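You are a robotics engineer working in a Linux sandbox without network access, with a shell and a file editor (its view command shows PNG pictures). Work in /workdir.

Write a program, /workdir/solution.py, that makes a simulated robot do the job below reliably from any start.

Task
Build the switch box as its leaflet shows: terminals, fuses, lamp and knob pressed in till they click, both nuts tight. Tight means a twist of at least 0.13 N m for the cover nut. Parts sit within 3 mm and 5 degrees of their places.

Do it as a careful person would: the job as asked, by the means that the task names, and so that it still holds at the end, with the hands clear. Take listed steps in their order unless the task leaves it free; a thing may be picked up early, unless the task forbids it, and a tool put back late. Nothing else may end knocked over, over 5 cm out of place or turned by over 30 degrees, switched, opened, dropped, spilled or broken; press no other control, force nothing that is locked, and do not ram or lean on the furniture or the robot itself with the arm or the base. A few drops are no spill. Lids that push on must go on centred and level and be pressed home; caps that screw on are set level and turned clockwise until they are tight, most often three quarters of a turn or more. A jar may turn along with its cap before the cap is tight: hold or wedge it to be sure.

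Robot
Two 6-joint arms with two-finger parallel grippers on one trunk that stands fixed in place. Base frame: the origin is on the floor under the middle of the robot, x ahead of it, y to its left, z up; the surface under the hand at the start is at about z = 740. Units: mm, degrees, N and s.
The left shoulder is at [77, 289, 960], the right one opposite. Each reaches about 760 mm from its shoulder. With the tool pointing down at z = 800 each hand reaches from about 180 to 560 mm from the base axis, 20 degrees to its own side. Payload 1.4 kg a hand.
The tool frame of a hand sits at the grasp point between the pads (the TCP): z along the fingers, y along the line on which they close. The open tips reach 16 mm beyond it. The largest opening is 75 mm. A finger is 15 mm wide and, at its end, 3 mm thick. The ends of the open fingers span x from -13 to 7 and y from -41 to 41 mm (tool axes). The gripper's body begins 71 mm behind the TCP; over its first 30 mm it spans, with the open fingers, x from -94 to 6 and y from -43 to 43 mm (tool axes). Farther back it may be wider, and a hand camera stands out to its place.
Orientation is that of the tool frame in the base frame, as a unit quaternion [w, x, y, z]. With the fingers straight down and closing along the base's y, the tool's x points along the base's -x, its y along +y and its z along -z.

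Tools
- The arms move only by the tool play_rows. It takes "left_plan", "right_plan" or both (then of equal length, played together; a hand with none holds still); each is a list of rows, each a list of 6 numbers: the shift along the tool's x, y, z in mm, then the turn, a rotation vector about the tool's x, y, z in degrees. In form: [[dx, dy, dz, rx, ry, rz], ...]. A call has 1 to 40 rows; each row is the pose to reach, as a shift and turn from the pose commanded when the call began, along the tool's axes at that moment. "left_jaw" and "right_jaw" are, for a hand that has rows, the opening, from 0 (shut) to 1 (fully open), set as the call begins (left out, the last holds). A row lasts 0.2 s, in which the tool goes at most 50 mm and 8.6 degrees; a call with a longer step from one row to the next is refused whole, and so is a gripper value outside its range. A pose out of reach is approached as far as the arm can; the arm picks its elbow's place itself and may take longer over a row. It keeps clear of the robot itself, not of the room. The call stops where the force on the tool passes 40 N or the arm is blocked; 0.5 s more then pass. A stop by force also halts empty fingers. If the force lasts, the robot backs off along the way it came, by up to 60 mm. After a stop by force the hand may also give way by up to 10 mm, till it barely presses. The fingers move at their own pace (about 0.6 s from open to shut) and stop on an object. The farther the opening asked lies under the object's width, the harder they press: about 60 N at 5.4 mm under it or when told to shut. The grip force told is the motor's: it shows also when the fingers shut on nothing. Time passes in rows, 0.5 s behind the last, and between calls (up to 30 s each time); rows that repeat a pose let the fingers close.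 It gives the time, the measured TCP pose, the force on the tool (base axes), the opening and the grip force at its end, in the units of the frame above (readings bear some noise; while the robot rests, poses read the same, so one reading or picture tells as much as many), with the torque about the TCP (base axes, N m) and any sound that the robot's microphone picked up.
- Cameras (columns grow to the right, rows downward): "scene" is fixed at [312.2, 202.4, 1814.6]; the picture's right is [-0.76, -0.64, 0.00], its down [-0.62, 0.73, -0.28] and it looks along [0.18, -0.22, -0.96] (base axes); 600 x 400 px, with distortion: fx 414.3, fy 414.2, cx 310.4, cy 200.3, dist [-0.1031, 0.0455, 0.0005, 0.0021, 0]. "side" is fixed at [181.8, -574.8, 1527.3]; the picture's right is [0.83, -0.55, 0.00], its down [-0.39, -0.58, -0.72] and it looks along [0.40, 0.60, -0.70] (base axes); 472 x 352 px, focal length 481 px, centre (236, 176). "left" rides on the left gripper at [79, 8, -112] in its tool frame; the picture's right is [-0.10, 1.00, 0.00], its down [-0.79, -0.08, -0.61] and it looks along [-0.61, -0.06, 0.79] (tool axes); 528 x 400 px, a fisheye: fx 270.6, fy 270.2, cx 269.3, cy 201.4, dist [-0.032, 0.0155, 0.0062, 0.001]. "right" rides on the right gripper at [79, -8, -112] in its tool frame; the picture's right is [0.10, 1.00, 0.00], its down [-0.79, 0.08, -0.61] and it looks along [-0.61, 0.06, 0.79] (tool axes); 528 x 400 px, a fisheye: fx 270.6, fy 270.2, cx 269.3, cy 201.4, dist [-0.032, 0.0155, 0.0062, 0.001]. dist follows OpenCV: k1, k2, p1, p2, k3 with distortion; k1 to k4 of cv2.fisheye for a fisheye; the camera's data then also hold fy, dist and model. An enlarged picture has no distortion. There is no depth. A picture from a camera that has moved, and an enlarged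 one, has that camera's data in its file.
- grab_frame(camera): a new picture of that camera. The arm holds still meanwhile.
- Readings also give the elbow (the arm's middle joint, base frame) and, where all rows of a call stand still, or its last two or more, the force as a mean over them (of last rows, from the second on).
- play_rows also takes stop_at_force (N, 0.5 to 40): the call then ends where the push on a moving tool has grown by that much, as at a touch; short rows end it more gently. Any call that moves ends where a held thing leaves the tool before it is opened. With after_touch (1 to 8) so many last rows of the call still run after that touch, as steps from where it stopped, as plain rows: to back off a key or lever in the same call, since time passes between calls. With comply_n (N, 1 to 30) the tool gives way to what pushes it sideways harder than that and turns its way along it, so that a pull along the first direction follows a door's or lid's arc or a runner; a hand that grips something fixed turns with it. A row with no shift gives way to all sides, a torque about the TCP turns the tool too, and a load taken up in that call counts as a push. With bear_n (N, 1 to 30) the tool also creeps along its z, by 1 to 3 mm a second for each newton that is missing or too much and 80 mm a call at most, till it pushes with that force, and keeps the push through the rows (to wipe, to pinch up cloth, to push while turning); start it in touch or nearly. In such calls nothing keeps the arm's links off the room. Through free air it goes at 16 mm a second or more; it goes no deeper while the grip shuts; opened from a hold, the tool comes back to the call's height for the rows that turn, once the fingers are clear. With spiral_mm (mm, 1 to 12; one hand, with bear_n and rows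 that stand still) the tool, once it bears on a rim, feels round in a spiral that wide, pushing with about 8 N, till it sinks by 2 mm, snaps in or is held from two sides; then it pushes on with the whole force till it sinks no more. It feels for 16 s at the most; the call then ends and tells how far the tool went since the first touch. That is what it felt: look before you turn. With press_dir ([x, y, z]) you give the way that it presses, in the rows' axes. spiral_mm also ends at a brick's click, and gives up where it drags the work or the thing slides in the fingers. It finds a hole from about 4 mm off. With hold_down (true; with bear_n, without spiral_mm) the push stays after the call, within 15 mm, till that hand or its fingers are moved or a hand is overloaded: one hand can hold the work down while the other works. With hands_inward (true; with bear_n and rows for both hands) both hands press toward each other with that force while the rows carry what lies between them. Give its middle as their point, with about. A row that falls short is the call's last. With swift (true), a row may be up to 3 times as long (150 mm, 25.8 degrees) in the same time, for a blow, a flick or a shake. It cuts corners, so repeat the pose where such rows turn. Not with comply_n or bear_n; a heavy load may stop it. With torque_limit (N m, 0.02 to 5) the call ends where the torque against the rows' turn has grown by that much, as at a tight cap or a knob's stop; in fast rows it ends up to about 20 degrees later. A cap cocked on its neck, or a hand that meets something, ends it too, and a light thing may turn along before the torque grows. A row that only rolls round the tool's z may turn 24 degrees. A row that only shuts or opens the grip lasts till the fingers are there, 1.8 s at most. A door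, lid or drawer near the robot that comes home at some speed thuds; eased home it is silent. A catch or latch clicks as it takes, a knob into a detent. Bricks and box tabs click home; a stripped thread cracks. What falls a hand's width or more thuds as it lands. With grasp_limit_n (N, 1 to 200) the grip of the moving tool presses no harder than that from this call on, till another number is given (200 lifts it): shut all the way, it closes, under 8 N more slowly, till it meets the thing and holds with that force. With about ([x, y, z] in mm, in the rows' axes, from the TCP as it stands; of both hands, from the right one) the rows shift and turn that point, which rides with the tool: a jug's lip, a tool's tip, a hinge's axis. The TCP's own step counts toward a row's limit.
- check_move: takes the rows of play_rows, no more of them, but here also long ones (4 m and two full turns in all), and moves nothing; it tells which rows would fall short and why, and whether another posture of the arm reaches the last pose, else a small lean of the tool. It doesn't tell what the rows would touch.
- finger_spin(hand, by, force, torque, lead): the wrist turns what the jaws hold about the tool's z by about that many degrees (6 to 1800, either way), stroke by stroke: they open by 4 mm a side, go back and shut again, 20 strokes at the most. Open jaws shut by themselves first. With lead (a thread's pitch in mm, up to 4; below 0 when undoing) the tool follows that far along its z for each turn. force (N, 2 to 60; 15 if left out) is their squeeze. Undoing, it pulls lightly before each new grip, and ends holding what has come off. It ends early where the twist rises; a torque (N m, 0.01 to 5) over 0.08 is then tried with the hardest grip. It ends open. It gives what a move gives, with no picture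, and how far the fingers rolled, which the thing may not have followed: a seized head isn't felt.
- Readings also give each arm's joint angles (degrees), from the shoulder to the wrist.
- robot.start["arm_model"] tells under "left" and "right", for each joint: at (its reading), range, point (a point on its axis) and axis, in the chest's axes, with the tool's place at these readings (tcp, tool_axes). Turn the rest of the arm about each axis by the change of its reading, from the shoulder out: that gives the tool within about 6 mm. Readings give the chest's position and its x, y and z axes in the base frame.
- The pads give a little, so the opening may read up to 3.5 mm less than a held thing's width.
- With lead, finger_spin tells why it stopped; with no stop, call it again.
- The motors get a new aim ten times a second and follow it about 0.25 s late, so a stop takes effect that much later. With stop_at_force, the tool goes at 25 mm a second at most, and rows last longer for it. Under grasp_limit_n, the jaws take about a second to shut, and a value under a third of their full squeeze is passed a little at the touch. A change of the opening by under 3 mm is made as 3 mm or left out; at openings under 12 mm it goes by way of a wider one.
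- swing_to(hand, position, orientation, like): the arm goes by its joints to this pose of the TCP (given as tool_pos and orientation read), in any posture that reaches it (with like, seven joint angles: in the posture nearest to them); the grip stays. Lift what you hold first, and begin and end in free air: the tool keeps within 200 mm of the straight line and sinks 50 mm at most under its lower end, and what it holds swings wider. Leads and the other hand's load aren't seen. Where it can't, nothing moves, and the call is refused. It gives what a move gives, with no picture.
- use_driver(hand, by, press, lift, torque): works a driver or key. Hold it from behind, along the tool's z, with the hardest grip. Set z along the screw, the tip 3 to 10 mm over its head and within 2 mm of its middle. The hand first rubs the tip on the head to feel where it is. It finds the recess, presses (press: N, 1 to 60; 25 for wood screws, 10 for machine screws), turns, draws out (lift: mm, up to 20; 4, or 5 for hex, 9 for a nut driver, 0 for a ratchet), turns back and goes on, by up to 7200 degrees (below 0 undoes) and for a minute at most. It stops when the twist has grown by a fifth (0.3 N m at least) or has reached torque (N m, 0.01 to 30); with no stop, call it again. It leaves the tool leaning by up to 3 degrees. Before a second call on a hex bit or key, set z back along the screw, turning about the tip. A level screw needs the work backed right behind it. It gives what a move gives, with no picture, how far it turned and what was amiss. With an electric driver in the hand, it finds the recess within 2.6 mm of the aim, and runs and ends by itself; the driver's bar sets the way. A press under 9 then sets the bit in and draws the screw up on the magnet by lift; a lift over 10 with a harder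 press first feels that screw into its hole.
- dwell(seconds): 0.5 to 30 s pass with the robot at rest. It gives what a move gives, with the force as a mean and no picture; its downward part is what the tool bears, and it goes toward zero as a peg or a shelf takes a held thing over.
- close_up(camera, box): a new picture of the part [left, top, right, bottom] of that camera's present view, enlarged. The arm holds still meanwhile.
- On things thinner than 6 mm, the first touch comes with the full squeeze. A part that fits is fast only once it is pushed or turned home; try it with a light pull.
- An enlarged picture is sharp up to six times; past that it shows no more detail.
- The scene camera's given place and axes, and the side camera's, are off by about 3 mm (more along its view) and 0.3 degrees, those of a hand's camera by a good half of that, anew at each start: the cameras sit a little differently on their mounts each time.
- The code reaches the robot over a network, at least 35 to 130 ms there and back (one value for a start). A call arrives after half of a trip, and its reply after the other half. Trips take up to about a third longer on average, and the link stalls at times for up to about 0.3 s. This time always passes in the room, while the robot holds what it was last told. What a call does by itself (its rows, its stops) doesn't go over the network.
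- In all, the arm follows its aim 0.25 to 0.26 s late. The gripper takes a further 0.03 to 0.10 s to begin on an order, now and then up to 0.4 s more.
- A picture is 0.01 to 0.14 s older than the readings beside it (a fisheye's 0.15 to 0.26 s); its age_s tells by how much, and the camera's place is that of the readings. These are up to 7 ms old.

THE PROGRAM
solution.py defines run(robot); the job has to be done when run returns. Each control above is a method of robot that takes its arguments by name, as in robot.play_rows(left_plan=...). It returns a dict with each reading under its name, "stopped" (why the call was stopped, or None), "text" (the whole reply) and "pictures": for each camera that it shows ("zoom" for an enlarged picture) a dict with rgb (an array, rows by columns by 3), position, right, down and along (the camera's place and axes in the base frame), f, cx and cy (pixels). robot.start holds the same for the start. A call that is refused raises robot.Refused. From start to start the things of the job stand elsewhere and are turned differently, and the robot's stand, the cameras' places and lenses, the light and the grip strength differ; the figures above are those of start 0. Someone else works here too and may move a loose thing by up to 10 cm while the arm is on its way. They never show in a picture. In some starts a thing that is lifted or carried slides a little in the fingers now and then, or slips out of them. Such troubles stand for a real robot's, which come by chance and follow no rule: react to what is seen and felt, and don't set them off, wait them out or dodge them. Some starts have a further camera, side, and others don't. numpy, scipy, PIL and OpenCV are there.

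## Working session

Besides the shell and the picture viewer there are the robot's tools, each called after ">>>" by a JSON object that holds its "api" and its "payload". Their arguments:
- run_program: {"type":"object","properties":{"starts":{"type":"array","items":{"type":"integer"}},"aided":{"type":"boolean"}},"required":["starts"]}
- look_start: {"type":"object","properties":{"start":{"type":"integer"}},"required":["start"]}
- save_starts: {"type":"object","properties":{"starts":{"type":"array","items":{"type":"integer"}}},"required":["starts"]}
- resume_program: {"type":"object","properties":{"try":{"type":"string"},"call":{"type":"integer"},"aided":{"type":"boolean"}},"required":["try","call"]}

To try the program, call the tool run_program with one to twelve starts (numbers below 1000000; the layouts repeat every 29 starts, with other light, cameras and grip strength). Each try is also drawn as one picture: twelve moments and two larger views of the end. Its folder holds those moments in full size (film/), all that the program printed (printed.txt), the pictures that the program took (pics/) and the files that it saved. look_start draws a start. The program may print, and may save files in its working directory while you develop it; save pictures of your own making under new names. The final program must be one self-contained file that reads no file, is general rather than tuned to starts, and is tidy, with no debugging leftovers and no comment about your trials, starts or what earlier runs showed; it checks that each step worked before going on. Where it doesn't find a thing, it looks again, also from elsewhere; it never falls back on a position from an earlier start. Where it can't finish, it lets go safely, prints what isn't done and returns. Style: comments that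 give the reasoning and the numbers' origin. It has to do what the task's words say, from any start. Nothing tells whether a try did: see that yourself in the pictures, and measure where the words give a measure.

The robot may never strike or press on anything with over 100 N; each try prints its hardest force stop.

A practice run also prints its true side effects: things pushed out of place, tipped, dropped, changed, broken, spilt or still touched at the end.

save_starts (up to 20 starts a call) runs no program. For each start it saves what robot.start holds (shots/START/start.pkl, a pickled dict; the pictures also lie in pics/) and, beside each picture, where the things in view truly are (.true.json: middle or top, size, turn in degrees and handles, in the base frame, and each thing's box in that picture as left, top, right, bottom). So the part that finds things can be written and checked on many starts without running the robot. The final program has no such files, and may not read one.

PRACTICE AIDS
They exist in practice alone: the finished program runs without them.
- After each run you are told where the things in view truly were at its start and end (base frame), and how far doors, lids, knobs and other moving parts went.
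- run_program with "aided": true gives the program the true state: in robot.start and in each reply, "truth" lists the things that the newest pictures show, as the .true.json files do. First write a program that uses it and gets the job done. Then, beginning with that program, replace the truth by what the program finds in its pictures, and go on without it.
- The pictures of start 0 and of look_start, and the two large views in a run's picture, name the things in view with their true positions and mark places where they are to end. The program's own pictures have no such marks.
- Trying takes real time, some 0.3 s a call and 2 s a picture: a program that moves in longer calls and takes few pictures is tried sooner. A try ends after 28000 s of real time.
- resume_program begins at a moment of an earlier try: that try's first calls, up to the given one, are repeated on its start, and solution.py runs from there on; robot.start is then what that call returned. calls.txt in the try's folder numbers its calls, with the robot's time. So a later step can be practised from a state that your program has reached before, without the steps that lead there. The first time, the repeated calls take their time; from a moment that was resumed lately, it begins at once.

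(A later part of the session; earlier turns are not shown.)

```bash
cd /workdir; cat lib/vision.py lib/shapes.py
```

```text
from models import *

# ----------------------------------------------------------------------------------------------------
# Fitting shapes to pictures
# ----------------------------------------------------------------------------------------------------


def camera_frame(picture):
    axes = np.array([picture['right'], picture['down'], picture['along']], float).T
    return frame(Rotation.from_matrix(axes).as_matrix(), picture['position'])


def lens_pixels(picture, points):
    """Where points (camera's frame) show in a camera's whole picture, with its lens's distortion."""
    ray = points[:, :2] / np.maximum(points[:, 2:], 1)
    r = norm(ray)[:, None] + 1e-9
    d = picture.get('dist', np.zeros(4))
    if picture.get('model') == 'fisheye':
        t = np.arctan(r)
        ray = ray * t / r * (1 + d[0] * t ** 2 + d[1] * t ** 4 + d[2] * t ** 6 + d[3] * t ** 8)
    else:
        ray = ray * (1 + d[0] * np.minimum(r, 1) ** 2 + d[1] * np.minimum(r, 1) ** 4)
    return ray * [picture['f'], picture.get('fy', picture['f'])] + [picture['cx'], picture['cy']]


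def zoom_box(picture, points, least=0):
    """The part of a camera's picture to enlarge so that it shows the points, if any of them are in view."""
    size = np.array(picture['rgb'].shape[1::-1])
    uv = np.clip(lens_pixels(picture, points), 0, size)
    # An enlarged picture gains detail up to six times.
    form = np.ones(2) if picture.get('model') == 'fisheye' else size / size[0]
    half = np.minimum(form * max((np.ptp(uv, axis=0) / form).max() / 2 + 3, size[0] / 12, least), size / 2)
    middle = np.clip((uv.min(axis=0) + uv.max(axis=0)) / 2, half, size - half)
    return [int(v) for v in np.r_[middle - half, middle + half]]


def sample(image, uv):
    return cv2.remap(image, np.float32(uv[None]), None, cv2.INTER_LINEAR, borderMode=cv2.BORDER_REPLICATE)[0].astype(float)


class View:
    """An enlarged (so undistorted) picture, its camera's pose, and the things that may hide others in it."""

    def __init__(self, picture, T, screens=()):
        self.rgb, self.T, self.screens = picture['rgb'], T, list(screens)
        self.f, self.centre = picture['f'], np.array([picture['cx'], picture['cy']]) - 0.5
        self.size = np.array(self.rgb.shape[1::-1])
        self.tone = cv2.GaussianBlur(self.rgb.astype(np.float32), (0, 0), 0.8) + 25

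    def pixels(self, points):
        """Pixels of points that are given in the camera's frame."""
        return points[..., :2] / np.maximum(points[..., 2:], 1) * self.f + self.centre

    def project(self, points):
        return self.pixels(apply(inv(self.T), points))

    def rays(self, uv):
        return np.c_[(np.atleast_2d(uv) - self.centre) / self.f, np.ones(len(np.atleast_2d(uv)))] @ self.T[:3, :3].T

    def grid(self, n):
        """Pixels that are spread evenly over the picture, n by n."""
        return (np.array(list(np.ndindex(n, n))) + 0.5) / n * self.size

    def inside(self, uv, rim=3):
        return ((uv >= rim) & (uv <= self.size - 1 - rim)).all(axis=-1)

    def unscreened(self, points):
        """Which points no screen hides."""
        free = np.ones(len(points), bool)
        for shape, place, grow in self.screens:
            back = inv(place)
            free[free] = ~shape.hides(apply(back, points[free]), apply(back, self.T[:3, 3]), grow)
        return free

    def visible(self, shape, T):
        """Points and tangents (shape's frame) of the edges that can be seen with the shape at T."""
        eye = apply(inv(T), self.T[:3, 3])
        points, tangents = shape.edges(eye)
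        end_on = np.abs((unit(points - eye) * tangents).sum(axis=1)) > 0.97
        keep = np.flatnonzero(self.inside(self.project(apply(T, points))) & ~end_on)
        keep = keep[~shape.hides(points[keep], eye)]
        keep = keep[self.unscreened(apply(T, points[keep]))]
        return points[keep], tangents[keep]

    def normals(self, points, tangents):
        """Pixels of edge points (camera's frame) and the edges' normals in the picture."""
        uv = self.pixels(points)
        along = unit(self.pixels(points + 0.2 * tangents) - uv)
        return uv, np.c_[-along[:, 1], along[:, 0]]

    def crossings(self, uv, normal, reach):
        """Edges met within `reach` pixels along each normal: their offsets and their weights (0 to 1)."""
        steps = np.arange(-reach - 2, reach + 3)
        along = np.c_[normal[:, 1], -normal[:, 0]]
        profile = 0
        for side in (-2, 0, 2):
            at = (uv[:, None] + side * along[:, None] + steps[:, None] * normal[:, None]).astype(np.float32)
            profile = profile + cv2.remap(self.tone, at, None, cv2.INTER_LINEAR, borderMode=cv2.BORDER_REPLICATE) / 3
        slope = norm(profile[:, 2:] - profile[:, :-2])
        before, here, after = slope[:, :-2], slope[:, 1:-1], slope[:, 2:]
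        peak = (here > before) & (here >= after)
        offset = steps[2:-2] + peak * 0.5 * (before - after) / np.minimum(before - 2 * here + after, -1e-6)
        # An edge is to count alike in light and shade. A step of 8 % is about three times the pictures' grain.
        step = norm((profile[:, 3:-1] - profile[:, 1:-3]) / profile[:, 2:-2])
        return offset, peak * step ** 3 / (step ** 3 + 0.08 ** 3)

    def misses(self, points, tangents, T, blur):
        """Each edge point's miss in pixels, its weight, and its derivative by a twist in the shape's frame.

        Edges that are found farther off than about `blur` pixels count little."""
        C = inv(self.T) @ T
        seen = apply(C, points)
        uv, normal = self.normals(seen, tangents @ C[:3, :3].T)
        offset, weight = self.crossings(uv, normal, int(2.5 * blur) + 1)
        weight = weight * np.exp(-0.5 * (offset / blur) ** 2)
        miss = (weight * offset).sum(axis=1) / (weight.sum(axis=1) + 1e-6)
        slope = np.c_[normal, -(normal * seen[:, :2]).sum(axis=1) / seen[:, 2]] * self.f / seen[:, 2:] @ C[:3, :3]
        return miss, weight.max(axis=1), np.c_[slope, np.radians(np.cross(points, slope))]


class Fit:
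    """A shape moved from T till its edges lie on those of the pictures.

    `spread` is the covariance (or six deviations) of the twist, in the shape's frame, by which the shape may
    differ from `prior`. `found` is the share of its `count` visible edge points that the pictures show."""

    def __init__(self, views, shape, T, spread, blurs=(6, 4, 2.5, 1.5, 1.2), prior=None):
        prior = T if prior is None else prior
        spread = np.asarray(spread, float)
        stiff = np.linalg.inv(spread) if spread.ndim == 2 else np.diag(spread ** -2.0)
        found, self.information = np.zeros(0), np.zeros((6, 6))
        for blur in blurs:
            seen = [(view, *view.visible(shape, T)) for view in views]
            seen = [s for s in seen if len(s[1]) > 3]
            for _ in range(3 if seen else 0):
                terms = [view.misses(points, tangents, T, blur) for view, points, tangents in seen]
                miss, found, slope = (np.concatenate(x) for x in zip(*terms))
                # Neighbouring points err alike, so each counts as a measure to two blurs only.
                weighted = slope * found[:, None] / (2 * blur) ** 2
                self.information = weighted.T @ slope
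                pull = weighted.T @ miss - stiff @ untwist(inv(prior) @ T)
                T = T @ twist(np.linalg.solve(self.information + stiff, pull))
        self.T, self.count, self.found = T, len(found), found.sum() / max(len(found), 1)
        self.shown = found, [apply(T, points) for _, points, _ in seen]
        self.change = untwist(inv(prior) @ T)
        self.strain = float(self.change @ stiff @ self.change)
        self.spread = np.linalg.inv(self.information + stiff)

    def evidence(self, view, cell):
        """The length of edges, in cells of so many pixels, that speak for the fit, less those that speak against it.

        Edges that fall together in the picture count once."""
        found, points = self.shown
        if not len(points):
            return 0.0
        cells = np.unique(view.project(points[0]) // cell, axis=0, return_inverse=True)[1].ravel()
        return (np.bincount(cells, found) / np.bincount(cells) - 0.35).sum()


def search(view, shape, T, reach, turns=(0,), count=3):
    """Poses of the shape whose edges suit the picture best, up to `reach` pixels aside and turned by `turns`."""
    small = cv2.resize(np.log(view.tone), None, fx=0.5, fy=0.5, interpolation=cv2.INTER_AREA)
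    gx, gy = (cv2.Sobel(small, cv2.CV_32F, *d, scale=0.25) for d in ((1, 0), (0, 1)))
    whole = np.sqrt((gx ** 2 + gy ** 2).sum(axis=2))
    n = int(reach / 2)
    maps = []
    for a in np.arange(12) * np.pi / 12:
        across = norm(gx * np.cos(a) + gy * np.sin(a))
        suits = (across / (whole + 1e-6)) ** 8 * whole ** 2 / (whole ** 2 + 0.15 ** 2)
        maps.append(np.pad(cv2.GaussianBlur(suits.astype(np.float32), (0, 0), 1.2), n))
    points, tangents = view.visible(shape, T)
    if len(points) < 4:
        return [T]
    some = slice(None, None, 1 + len(points) // 300)
    middle = apply(inv(view.T) @ T, points.mean(axis=0))
    results = []
    for degrees in turns:
        C = turn(unit(middle) * degrees) @ inv(view.T) @ T
        uv, normal = view.normals(apply(C, points[some]), tangents[some] @ C[:3, :3].T)
        kind = np.round(np.arctan2(normal[:, 1], normal[:, 0]) * 12 / np.pi).astype(int) % 12
        score = np.zeros((2 * n + 1, 2 * n + 1), np.float32)
        for (u, v), k in zip((uv[view.inside(uv)] / 2).astype(int), kind[view.inside(uv)]):
            score += maps[k][v:v + 2 * n + 1, u:u + 2 * n + 1]
        for v, u in np.argwhere((score == cv2.dilate(score, np.ones((5, 5)))) & (score > 0.7 * score.max())):
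            aim = np.r_[(view.pixels(middle) + 2 * np.array([u - n, v - n]) - view.centre) / view.f, 1]
            results.append((score[v, u], view.T @ turn(np.degrees(np.cross(unit(middle), unit(aim)))) @ C))
    results.sort(key=lambda result: -result[0])
    return [pose for _, pose in results[:count]] or [T]


def scene_view(robot, points, zoom, scale):
    """Enlarged scene pictures that cover the points, joined into one view straight down with `scale` pixels a mm."""
    lens = robot.grab_frame(camera='scene')['pictures']['scene']
    size, axes = np.array(lens['rgb'].shape[1::-1]), camera_frame(lens)[:3, :3]
    T = frame(np.c_[-Y, -X, -Z], lens['position'])
    f = scale * (T[2, 3] - points[:, 2].min())
    seen = apply(inv(T), points)
    uv = seen[:, :2] / seen[:, 2:] * f
    lens_matrix = np.c_[np.eye(3, 2) * f, np.r_[-uv.min(axis=0), 1]]
    rgb = np.zeros((*np.ptp(uv, axis=0).astype(int)[::-1], 3), np.uint8)
    # The tiles overlap by an eighth, since an enlarged picture doesn't bend as the whole one does.
    uv = np.clip(lens_pixels(lens, apply(inv(camera_frame(lens)), points)), 0, size)
    half, pitch = size / zoom / 2, size / zoom * 7 / 8
    for tile in np.unique((uv - uv.min(axis=0)) // pitch, axis=0):
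        middle = np.clip(uv.min(axis=0) + (tile + 0.5) * pitch, half, size - half)
        picture = robot.close_up(camera='scene', box=[int(v) for v in np.r_[middle - half, middle + half]])['pictures']['zoom']
        view = View(picture, camera_frame(picture))
        # Each picture has its own exposure; that of the whole one is taken for all.
        some = view.grid(30)
        whole = sample(lens['rgb'], lens_pixels(lens, view.rays(some) @ axes * 1000))
        gain = np.median((whole + 1) / (sample(view.rgb, some) + 1))
        warp = lens_matrix @ T[:3, :3].T @ view.T[:3, :3] @ np.linalg.inv(np.c_[np.eye(3, 2) * view.f, np.r_[view.centre, 1]])
        cv2.warpPerspective(cv2.convertScaleAbs(view.rgb, alpha=gain), warp, rgb.shape[1::-1], rgb,
                            cv2.INTER_LINEAR, cv2.BORDER_TRANSPARENT)
    return View({'rgb': rgb, 'f': f, 'cx': lens_matrix[0, 2] + 0.5, 'cy': lens_matrix[1, 2] + 0.5}, T)
from geometry import *

# ----------------------------------------------------------------------------------------------------
# Shapes
# ----------------------------------------------------------------------------------------------------


class Shape:
    """A thing as convex solids (to hide and to collide) and as edges (to be found in pictures)."""

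    def __init__(self, step):
        self.step = step
        self.hulls, self.rods, self.soft, self.rounding, self.tones = [], [], [], {}, {}
        self.points, self.tangents = np.zeros((0, 3)), np.zeros((0, 3))

    def paint(self, tone):
        """Gives the solid that was added last a colour of its own."""
        self.tones[len(self.hulls) - 1] = tone

    def add_edge(self, points, tangents):
        self.points = np.vstack([self.points, points])
        self.tangents = np.vstack([self.tangents, tangents])

    def line(self, *corners):
        for a, b in zip(np.array(corners[:-1], float), np.array(corners[1:], float)):
            n = max(1, round(norm(b - a) / self.step - 0.13))
            self.add_edge(a + np.outer((np.arange(n) + 0.5) / n, b - a), np.tile(unit(b - a), (n, 1)))

    def circle(self, x, y, z, r):
        a = np.linspace(0, 2 * np.pi, max(12, int(2 * np.pi * r / self.step)), endpoint=False)
        self.add_edge(np.c_[x + r * np.cos(a), y + r * np.sin(a), z + 0 * a], np.c_[-np.sin(a), np.cos(a), 0 * a])

    def prism(self, outline, axis, low, high, edges='lhs'):
        """A convex outline drawn out along an axis, with edges at its (l)ow end, (h)igh end and (s)ides."""
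        ends = [np.insert(np.array(outline, float), axis, v, axis=1) for v in (low, high)]
        self.hulls.append(np.vstack(ends))
        for key, ring in zip('lh', ends):
            if key in edges:
                self.line(*ring, ring[0])
        if 's' in edges:
            for a, b in zip(*ends):
                self.line(a, b)

    def block(self, x0, x1, y0, y1, z0, z1, edges='lhs', cut=0.0):
        self.prism(rectangle(x0, x1, y0, y1, cut), 2, z0, z1, edges)

    def soft_block(self, low, high, r):
        """A block whose edges are rounded with radius r."""
        self.block(*np.c_[low, high].ravel(), '')
        self.rounding[len(self.hulls) - 1] = 0.35 * r
        middle, half, axes = np.add(low, high) / 2, np.subtract(high, low) / 2 - r, np.eye(3)
        for k, a, b in itertools.product(range(3), (-1, 1), (-1, 1)):
            a, b = a * axes[k - 1], b * axes[k - 2]
            for t in np.linspace(-half[k], half[k], round(2 * half[k] / self.step - 0.13) + 2)[1:-1]:
                self.soft.append([middle + (a + b) * half + t * axes[k], axes[k], a * r, b * r])

    def rod(self, x, y, r, z0, z1, edges='lhs'):
        a = np.arange(12) * np.pi / 6
        self.prism(np.c_[x + r * np.cos(a), y + r * np.sin(a)], 2, z0, z1, '')
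        for key, z in zip('lh', (z0, z1)):
            if key in edges:
                self.circle(x, y, z, r)
        if 's' in edges:
            self.rods.append((x, y, r, z0, z1))

    def dome(self, r, z0, z1, rounding):
        """A rod round the z axis whose upper edge is rounded."""
        self.rods.append((0, 0, r, z0, z1 - rounding))
        outs = np.array([rot(Z * a) @ X for a in np.arange(0, 360, 360 / int(2 * np.pi * r / self.step))])
        self.soft += [[out * (r - rounding) + Z * (z1 - rounding), np.cross(Z, out), out * rounding, Z * rounding]
                      for out in outs]
        rings = ((r, z0), (r, z1 - rounding), (r - 0.3 * rounding, z1 - 0.3 * rounding), (r - rounding, z1))
        self.hulls.append(np.array([rot(Z * a) @ (x, 0, z) for x, z in rings for a in range(0, 360, 30)]))

    def done(self):
        faces = [np.unique(ConvexHull(h).equations.round(5), axis=0) for h in self.hulls]
        most = max(len(f) for f in faces)
        self.planes = np.array([np.vstack([f] + [f[:1]] * (most - len(f))) for f in faces], np.float32)
        self.rounding = np.array([[self.rounding.get(i, 0)] for i in range(len(faces))], np.float32)
        self.corners = np.vstack(self.hulls)
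        self.low, self.high = self.corners.min(axis=0), self.corners.max(axis=0)
        self.soft = np.reshape(self.soft, (-1, 4, 3))
        return self

    def edges(self, eye):
        """Points and tangents of all edges, with the outlines of round parts as seen from `eye`."""
        points, tangents = [self.points], [self.tangents]
        if len(self.soft):
            # A rounded edge shows where the view grazes it; a tight one also between two faces that are seen.
            core, along, a, b = self.soft.transpose(1, 0, 2)
            facing = [((eye - core - n) * n).sum(axis=1) > 0 for n in (a, b)]
            graze = unit(np.cross(along, eye - core))
            graze *= np.sign((graze * (a + b)).sum(axis=1, keepdims=True))
            out = np.where((facing[0] != facing[1])[:, None], graze, unit(a + b) * (norm(a) < 2.6)[:, None])
            points.append(core + out * norm(a)[:, None])
            tangents.append(along)
        for x, y, r, z0, z1 in self.rods:
            n = max(2, round((z1 - z0) / self.step - 0.13))
            z = z0 + (np.arange(n) + 0.5) / n * (z1 - z0)
            toward = np.arctan2(eye[1] - y, eye[0] - x)
            aside = np.arccos(r / max(np.hypot(eye[0] - x, eye[1] - y), r))
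            for a in (toward - aside, toward + aside):
                points.append(np.c_[x + r * np.cos(a) + 0 * z, y + r * np.sin(a) + 0 * z, z])
                tangents.append(np.tile(Z, (n, 1)))
        return np.vstack(points), np.vstack(tangents)

    def hides(self, points, eye, grow=-0.12):
        """Which points the solids, grown by `grow`, hide from `eye`."""
        normal, offset = self.planes[..., :3], self.planes[..., 3] + self.rounding - np.float32(grow)
        start = (normal @ eye.astype(np.float32) + offset)[..., None]
        rate = normal @ (points - eye).astype(np.float32).T
        t = -start / np.where(np.abs(rate) < 1e-6, np.float32(1e-6), rate)
        enter = np.where(rate <= -1e-6, t, 0).max(axis=1)
        leave = np.where(rate > -1e-6, t, 1).min(axis=1)
        return (enter < np.minimum(leave, 1)).any(axis=0)

    def distance(self, points):
        """Each point's distance from the nearest solid (below 0 inside; too small off corners)."""
        heights = self.planes[..., :3] @ np.asarray(points, np.float32).T + self.planes[..., 3:]
        return heights.max(axis=1).min(axis=0)

    def top(self, points):
        """The height of the highest solid over or under each point (-inf beside them all)."""
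        sides = self.planes[..., :2] @ np.asarray(points, np.float32)[:, :2].T + self.planes[..., 3:]
        up = self.planes[..., 2:3]
        z = np.where(up > 0.01, -sides / np.maximum(up, 0.01), np.inf).min(axis=1)
        return np.where((sides + up * z[:, None]).max(axis=1) < 0.05, z, -np.inf).max(axis=0)

    def skin(self):
        """Points on the solids' edges, at most 4 mm apart."""
        pairs = [h[list(pair)] for h in self.hulls for face in ConvexHull(h).simplices
                 for pair in itertools.combinations(face, 2)]
        points = np.vstack([np.linspace(a, b, int(norm(b - a) / 4) + 2) for a, b in pairs])
        return points[np.unique((points / 2).round(), axis=0, return_index=True)[1]]
```

```bash
cd /workdir; cat lib/models.py lib/tracing.py lib/devtools.py; cat build.py; cat tmp/edit1.py | head -30
```

```text
from shapes import *

# ----------------------------------------------------------------------------------------------------
# The things. All sizes were measured in enlarged pictures. The box's frame has its origin on the board
# under the box's middle; the switch is at its -x side and the rail at its +y end.
# ----------------------------------------------------------------------------------------------------

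RIM, COVER_TOP, STUD_TOP, SHAFT_TOP = 42.0, 44.5, 58.0, 55.0
RAIL_X, RAIL_TOP, HOLDER_TOP = 15.95, 11.0, 18.0
SLOTS, HOLDERS, STUDS = (16.0, 33.0, 50.0), (-15.9, -45.9), (76.0, -76.0)     # their y
NOTCH_X, NOTCH_Y, NOTCH_FLOOR = -30.0, 90.0, 20.0
SHAFT, LAMP_HOLE = (-36.0, 40.0), (-36.0, -40.0)
BOARD, BOARD_HALF = 12.0, np.array([160.0, 330.0])      # its thickness, and half its size round the box
NESTS, NEST_TOP = [(35.0, -175.0), (35.0, -235.0)], 12.0      # pairs of bars on which a fuse can stand
LAMP_RING, COVER_REST = (35.0, -295.0), (85.0, 225.0)


def box_shape():
    s = Shape(2.0)
    for m in (1, -1):
        s.block(m * 58.9, m * 56, -91.5, 91.5, 0, RIM, '')
        s.line((m * 58.9, -91.5, RIM), (m * 58.9, 91.5, RIM))
        for z in (4.3, RIM):
            s.line((m * 56, -88.5, z), (m * 56, 88.5, z))
        s.line((-56, m * 88.5, 4.3), (56, m * 88.5, 4.3))
        for z in (1.1, 3.6):        # the base plate
            s.line((-59, m * 91.6, z), (59, m * 91.6, z))
            s.line((m * 59, -91.6, z), (m * 59, 91.6, z))
        for corner, notch in ((-58.9, NOTCH_X - 11), (58.9, NOTCH_X + 11)):
            s.block(corner, notch, m * 91.5, m * 88.5, 0, RIM, '')
            for y, x in ((m * 91.5, corner), (m * 88.5, corner * 56 / 59)):
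                s.line((x, y, RIM), (notch, y, RIM), (notch, y, NOTCH_FLOOR), (NOTCH_X, y, NOTCH_FLOOR))
            s.line((corner, m * 91.5, 4), (corner, m * 91.5, RIM))
        s.block(NOTCH_X - 11, NOTCH_X + 11, m * 91.5, m * 88.5, 0, NOTCH_FLOOR, '')
    s.block(-58.9, 58.9, -91.5, 91.5, 0, 4.3, '')
    for y in STUDS:
        s.rod(0, y, 4.85, 4, RIM)
        s.paint('brass')
        s.rod(0, y, 2.85, RIM, STUD_TOP - 1, 's')
        s.circle(0, y, STUD_TOP, 1.9)
    s.rod(*SHAFT, 12.8, 4, 35.85)
    s.paint('dark')
    s.rod(*SHAFT, 3.0, 36, SHAFT_TOP - 1, 's')
    s.circle(*SHAFT, SHAFT_TOP + 0.2, 1.8)
    for y in HOLDERS:
        s.block(RAIL_X - 22.9, RAIL_X + 22.9, y - 10.85, y + 10.85, 4.6, HOLDER_TOP, 'lh', 2.0)
        for m in (1, -1):
            s.circle(RAIL_X + m * 12, y, HOLDER_TOP, 3.35)
    s.block(RAIL_X - 11, RAIL_X + 11, 4, 61.9, 4, RAIL_TOP, 'h')
    s.paint('brass')
    for y in 7.5 + 17 * np.arange(4):       # the dividers between the terminals' slots
        s.prism([(y - 0.65, RAIL_TOP), (y + 0.65, RAIL_TOP), (y + 0.65, 17), (y, 19.1), (y - 0.65, 17)],
                0, RAIL_X - 11, RAIL_X + 11, '')
        s.paint('dark')
        s.line((RAIL_X - 11, y, 19.1), (RAIL_X + 11, y, 19.1))
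        for m in (1, -1):
            s.line(*[(RAIL_X + x, y + m * 0.65, z) for x, z in ((-11, 17), (-11, RAIL_TOP), (11, RAIL_TOP), (11, 17))])
    return s.done()


def fixtures_shape():
    """What stands fixed on the board beside the box."""
    s = Shape(1.5)
    for (x, y), m in itertools.product(NESTS, (1, -1)):
        s.block(x - 21, x + 21, y + m * 4.5, y + m * 11.5, 0, NEST_TOP)
    for a in range(0, 360, 45):
        s.prism([np.add(LAMP_RING, rot(Z * b)[:2, 0] * r) for b, r in ((a, 9), (a, 12.5), (a + 45, 12.5), (a + 45, 9))],
                2, 0, 11.5, '')
    s.block(*np.add(np.repeat(COVER_REST, 2), (-58, 58, -70, 70)), 0, NEST_TOP, '')
    return s.done()


def ground_shape():
    """The board and the table under it."""
    s = Shape(8.0)
    s.block(*np.c_[-BOARD_HALF, BOARD_HALF].ravel(), -BOARD, 0, 'h')
    s.block(-600, 600, -900, 900, -BOARD - 50, -BOARD, '')
    return s.done()


def surroundings_shape():
    """Room that is left to other things: all behind the board, and a low layer off its ends."""
    s = Shape(8.0)
    x, y = BOARD_HALF
    s.block(x + 35, 600, -900, 900, -BOARD, 300, '')
    for m in (1, -1):
        s.block(-x - 40, 600, m * (y + 60), m * 900, -BOARD, 30, '')
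    return s.done()


# A part's frame has its origin in the part's middle and stands as the part does in the finished box.
def terminal_shape():
    s = Shape(1.3)
    s.soft_block((-20, -7, -8), (20, 7, 14), 0.8)
    for m in (1, -1):
        s.prism([(m * 20, -8), (m * 20, -14), (m * 13.4, -14), (m * 11.3, -10.9), (m * 11.3, -8)], 1, -7, 7)
        s.circle(m * 9, 0, 14.2, 3.5)
        s.line(*[(m * 20.1, y, z) for y, z in rectangle(-4, 4, -3, 5) + [(-4, -3)]])
    return s.done()


def fuse_shape():
    s = Shape(1.3)
    s.soft_block((-21, -9, -4), (21, 9, 14), 1.5)
    for m in (1, -1):
        s.rod(m * 12, 0, 2.95, -11, -4, 'hs')
        s.paint('brass')
        s.rod(m * 12, 0, 1.3, -14, -11, 'l')
    return s.done()


def grommet_shape():
    s = Shape(1.3)
    s.block(-10.6, 10.6, -2.02, 2.02, -8.7, 12.6, '')
    for m in (1, -1):
        flange = [(m * y, z) for y, z in ((6.55, 12.6), (6.55, -12.6), (3.53, -12.6), (2.02, -9.6), (2.02, 12.6))]
        s.prism(flange, 0, -14.05, 14.05, 'lh')
        for y, z in flange[:3]:
            s.line((-14.05, y, z), (14.05, y, z))
        s.line(*[(m * x, y, 12.6) for x, y in ((14.05, 2.02), (10.6, 2.02), (10.6, -2.02), (14.05, -2.02))])
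        s.line((m * 10.6, 2.02, -8.7), (m * 10.6, -2.02, -8.7))
    return s.done()


def nut_shape():
    s = Shape(1.1)
    s.rod(0, 0, 10.7, -2.35, 7.4)
    s.rod(0, 0, 7.2, -7.3, -2.35, 'ls')
    s.circle(0, 0, 7.4, 3.2)
    s.circle(0, 0, -7.3, 3.6)
    return s.done()


def knob_shape():
    s = Shape(1.3)
    s.rod(0, 0, 13.7, -8, 3, 'ls')
    s.dome(13.1, 3, 8, 1.8)
    return s.done()


def lamp_shape():
    s = Shape(1.0)
    s.dome(8.8, 3.8, 16, 4.1)
    s.circle(0, 0, 3.8, 8.8)
    s.rod(0, 0, 10.95, 0, 2.5, 'ls')
    s.paint('pale')
    s.circle(0, 0, 3.1, 10.45)
    s.rod(0, 0, 7.4, -16, 0, 'ls')
    return s.done()


def cover_shape():
    """The cover's origin is in the middle of its upper face."""
    s = Shape(2.0)
    s.block(-59.95, 59.95, -92.4, 92.4, RIM - COVER_TOP, 0, 'h', 3.0)
    holes = [(0, y, 3.7) for y in STUDS] + [(45, y, 1.6) for y in (7.8, 18.8, 29.8)]
    for x, y, r in holes + [(*SHAFT, 4.1), (*LAMP_HOLE, 7.8)]:
        s.circle(x, y, 0, r)
    for x in (35.9, 41.4):          # a slot
        s.line((x, 62, 0), (x, 74, 0))
    s.block(4, 16, -30, 30, 11, 21.5, '')       # the handle
    s.paint('dark')
    for m in (1, -1):
        s.block(4.6, 15.4, m * 29.1, m * 19.2, 0, 11, 'l')
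        s.paint('dark')
    return s.done()


BOX, FIXTURES, GROUND, SURROUNDINGS = box_shape(), fixtures_shape(), ground_shape(), surroundings_shape()

# A finger is a wedge with a flat inner face. Rows: the tool's z, the x of its slanted back, its thickness.
TIP, FINGER_FRONT = 16.0, 6.5
FINGER = np.array([(TIP, -5.5, 2.6), (0, -19, 5.0), (-14, -28, 7.8), (-30, -49, 18), (-50, -94, 26), (-66, -94, 26)])
PAD = 0.4                                      # a finger's face lies this much outside the opening read


@functools.lru_cache(None)
def gripper_shape(opening):
    """The gripper as its camera sees it, with the fingers' outlines as edges."""
    s = Shape(1.0)
    for m in (1, -1):
        def out(thickness):
            return m * (opening / 2 + PAD + thickness)
        for rows in zip(FINGER[:-1], FINGER[1:]):
            s.hulls.append(np.array([(x, out(y), z) for z, back, thick in rows
                                     for x in (FINGER_FRONT, back) for y in (0, thick)]))
        s.line((-26.3, out(0), -12), (-17.5, out(0), 2), (-5.3, out(0), 15.5), (5.5, out(0), TIP))
        s.line(*[(FINGER_FRONT, out(y), z) for y, z in ((0.3, 15), (1.8, 15), (2.6, 14), (5, 0), (7.8, -14))])
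    s.block(-94, FINGER_FRONT, -45, 45, -100, -60, '')
    return s.done()


def gripper_skin():
    """Points all over the shut gripper, and for each the way it goes as the fingers open."""
    points, sides = [], []
    for z in np.r_[np.arange(TIP, -30, -3.0), np.arange(-32, -67, -6.0)]:
        back, thick = (np.interp(-z, -FINGER[:, 0], FINGER[:, k]) for k in (1, 2))
        gap = 3 if z > -30 else 8
        xs = np.linspace(back, FINGER_FRONT, int((FINGER_FRONT - back) / gap) + 2)
        ys = np.linspace(0, thick, int(thick / gap) + 2)
        for x, y, m in itertools.product(xs, ys, (1, -1)):
            if x in xs[[0, -1]] or y in ys[[0, -1]]:
                points.append((x, m * (y + PAD), z))
                sides.append(m)
    # The body, the motor and wrist behind it, the camera's rod, and the camera on either side of it.
    for box in ((-94, 6.5, -45, 45, -101, -66), (-80, -8, -36, 36, -200, -101),
                (0, 75, -14, 14, -127, -115), (74, 98, -20, 20, -133, -108)):
        grid = [np.linspace(a, b, int((b - a) / 12) + 2) for a, b in zip(box[::2], box[1::2])]
        shell = [p for p in itertools.product(*grid) if any(v in g[[0, -1]] for v, g in zip(p, grid))]
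        points += shell
        sides += [0] * len(shell)
    return np.array(points), np.outer(sides, Y / 2)


SKIN, SKIN_OPENING = gripper_skin()
SKIN_HULL = SKIN[ConvexHull(SKIN).vertices]
"""Development only: lines with trace(...) are stripped from the final program."""
import numpy as np,os,time,pickle
np.set_printoptions(precision=2,suppress=True,linewidth=250)
S=dict(n=0,on=False,robot=None,t0=time.time(),pics=True)
def fmt(a):
    if isinstance(a,(float,np.floating)): return f'{a:.2f}'
    return str(a)
def trace(*a,view=None,items=()):
    if not S['on']: return
    tag=''
    if view is not None and S['pics']:
        from devtools import draw,Image
        S['n']+=1;tag=f" #{S['n']}";os.makedirs('dbg',exist_ok=True)
        Image.fromarray(draw(view,items,1.5,1.4)).save(f"dbg/{S['n']:03d}.jpg",quality=88)
        import things
        names={id(getattr(things,k)):k for k in('BOX','FIXTURES')};names.update({id(k.shape):k.name for k in vars(things).values() if type(k).__name__=='Kind'})
        def nm(sh): return names.get(id(sh),'gripper')
        with open(f"dbg/{S['n']:03d}.pkl",'wb') as f: pickle.dump(dict(what=a[0],call=S['robot'].calls if S['robot'] else 0,rgb=view.rgb,f=view.f,centre=view.centre,T=view.T,items=[(nm(i[0]),i[1]) for i in items],screens=[(nm(sh),T,g,sh.high[1] if nm(sh)!='gripper' else 2*(abs(sh.hulls[0][0,1])-.4)) for sh,T,g in view.screens]),f)
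    r=S['robot']
    with open('trace.txt','a') as f: print(f"[{r.calls if r else ''} {time.time()-S['t0']:.0f}s]",*map(fmt,a),tag,file=f)
class Counting:
    def __init__(s,robot): s.r=robot;s.start=robot.start;s.Refused=robot.Refused;s.calls=0;s.time=0;s.truth=robot.start.get('truth');S['robot']=s;S['on']=True
    def __getattr__(s,n):
        f=getattr(s.r,n)
        def g(**k):
            r=f(**k);s.calls+=1;s.last=r
            if r.get('truth'): s.truth=r['truth']
            s.time=r.get('time_s',getattr(s,'time',0))
            return r
        return g

def checkpoint(obj,tag=''):
    """Saves the program's state, so that resume_program can go on from this call."""
    r=S['robot']
    if not S['on'] or r is None: return
    os.makedirs('ckpt',exist_ok=True)
    class P(pickle.Pickler):
        def persistent_id(s,o):
            if o is r: return 'robot'
            if o is r.Refused: return 'refused'
            if type(o).__name__=='Kind': return 'kind:'+o.name
            if isinstance(o,dict) and 'pictures' in o and 'text' in o: return 'reply'
    with open(f'ckpt/{r.calls:04d}.pkl','wb') as f: P(f).dump((obj,S['n']))
    trace('CKPT',r.calls,tag,'t=',getattr(r,'time',0))
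def restore(robot,name,call):
    import things
    r=Counting(robot);r.calls=call
    class U(pickle.Unpickler):
        def persistent_load(s,i):
            if i=='robot': return r
            if i=='refused': return robot.Refused
            if i=='reply': return robot.start
            return getattr(things,i[5:].upper())
    obj,S['n']=U(open(f'/workdir/runs/{name}/ckpt/{call:04d}.pkl','rb')).load()
    return obj
import sys,json,glob,pickle,time
from things import *
from PIL import Image
np.set_printoptions(precision=2,suppress=True,linewidth=200)
KINDS={'cover panel':COVER,'cable grommet':GROMMET,'cover nut':NUT,'fuse carrier':FUSE,'pilot lamp':LAMP,'fluted knob':KNOB,'grey terminal':TERMINAL,'blue terminal':TERMINAL,'green terminal':TERMINAL}
TONES={'cover panel':'pale','cable grommet':'dark','cover nut':'brass','fuse carrier':'pale','pilot lamp':'red','fluted knob':'dark','grey terminal':'pale','blue terminal':'blue','green terminal':'green'}
def truth_of(i):
    th={}
    for f in glob.glob(f'/workdir/shots/{i%29}/pics/*.true.json'):
        for t in json.load(open(f))['things']: th[(t['name'],tuple(t['centre']))]=t
    return list(th.values())
def truth_bench(th):
    c=[t for t in th if t['name']=='switch box'][0]['centre'];B=shift([c[0],c[1],752]);parts=[]
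    for t in th:
        if t['name'] in KINDS:
            k=KINDS[t['name']];T=shift(t['centre'])@turn(Z*(t['yaw']+90))@turn(X*t['tilt'])
            if k is COVER: T=shift([t['centre'][0],t['centre'][1],767])
            parts.append(Part(t['name'],k,TONES[t['name']],T))
    return Bench(parts,B,B)
class FakeRobot:
    def __init__(s,i): s.start=pickle.load(open(f'/workdir/shots/{i}/start.pkl','rb'))
def draw(view,items,scale=1,gain=1.0):
    im=np.clip(cv2.resize(view.rgb,None,fx=scale,fy=scale,interpolation=cv2.INTER_CUBIC)*gain,0,255).astype(np.uint8)
    for it in items:
        sh,T=it[:2];col=it[2] if len(it)>2 else (255,0,255)
        p,t=view.visible(sh,T)
        for u,v in (view.project(apply(T,p))+.5)*scale-.5:
            cv2.circle(im,(int(u*16),int(v*16)),10,col,-1,cv2.LINE_AA,4)
    return im
def sheet(ims,cols,name='/workdir/tmp/m.png'):
    h=max(i.shape[0] for i in ims);w=max(i.shape[1] for i in ims)
    W=np.zeros((h*((len(ims)+cols-1)//cols),w*cols,3),np.uint8)
    for i,m in enumerate(ims): W[(i//cols)*h:(i//cols)*h+m.shape[0],(i%cols)*w:(i%cols)*w+m.shape[1]]=m
    Image.fromarray(W).save(name)
def describe(m,B):
    def tl(T):
        T=T@m.grasp;return f"{'CD' if T[2,0]<0 else 'BD'}{angle(T[:3,2],-Z):.0f}"
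    e=inv(B)@m.end
    return f"{m.arm.hand[0]} w{m.width:.0f} d{m.part.kind.depths[m.index]} {tl(m.start)}>{tl(m.end)} ({m.costs[0]:.1f},{m.costs[1]:.1f})"+('' if m.last else f"@{e[0,3]:.0f},{e[1,3]:.0f},{e[2,3]:.0f}")

def load_dbg(f):
    import things
    d=pickle.load(open(f,'rb'))
    def sh(n,w=0): return gripper_shape(round(w)) if n=='gripper' else getattr(things,n) if n.isupper() else getattr(things,n.upper()).shape
    v=View(dict(rgb=d['rgb'],f=d['f'],cx=d['centre'][0]+.5,cy=d['centre'][1]+.5),d['T'],[(sh(n,w),T,g) for n,T,g,w in d['screens']])
    return d['what'],v,d['items']
"""Joins lib/*.py into one file. `build.py` writes the final solution.py; `build.py FILE` writes it there."""
import re,sys
HEAD=open('/workdir/lib/head.txt').read()
out=[]
for m in 'geometry shapes models vision arm things finding hands job'.split():
    L=open(f'/workdir/lib/{m}.py').read().split('\n')
    L=[l for l in L if not re.match(r'\s*(trace\(|checkpoint\(|from tracing|from \w+ import \*|move\.costs)',l)]
    out.append('\n'.join(L).strip('\n'))
s=HEAD+'\n\n\n'.join(out)+'\n'
s=re.sub(r'( +)move = (Move\(.*\))\n +return move\n',r'\1return \2\n',s)
compile(s,'solution','exec')
assert 'trace' not in s and 'devtools' not in s
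open(sys.argv[1] if len(sys.argv)>1 else '/workdir/solution.py','w').write(s);print(len(s.split('\n')),'lines')
def sub(path,*pairs):
    s=open(path).read()
    for a,b in zip(pairs[::2],pairs[1::2]):
        assert s.count(a)==1,(path,s.count(a),a)
        s=s.replace(a,b)
    open(path,'w').write(s)
def cut(path,start,end,new):
    s=open(path).read();assert s.count(start)==1,(start,s.count(start));a=s.index(start);b=s.index(end,a) if end else len(s)
    open(path,'w').write(s[:a]+new+s[b:])
```

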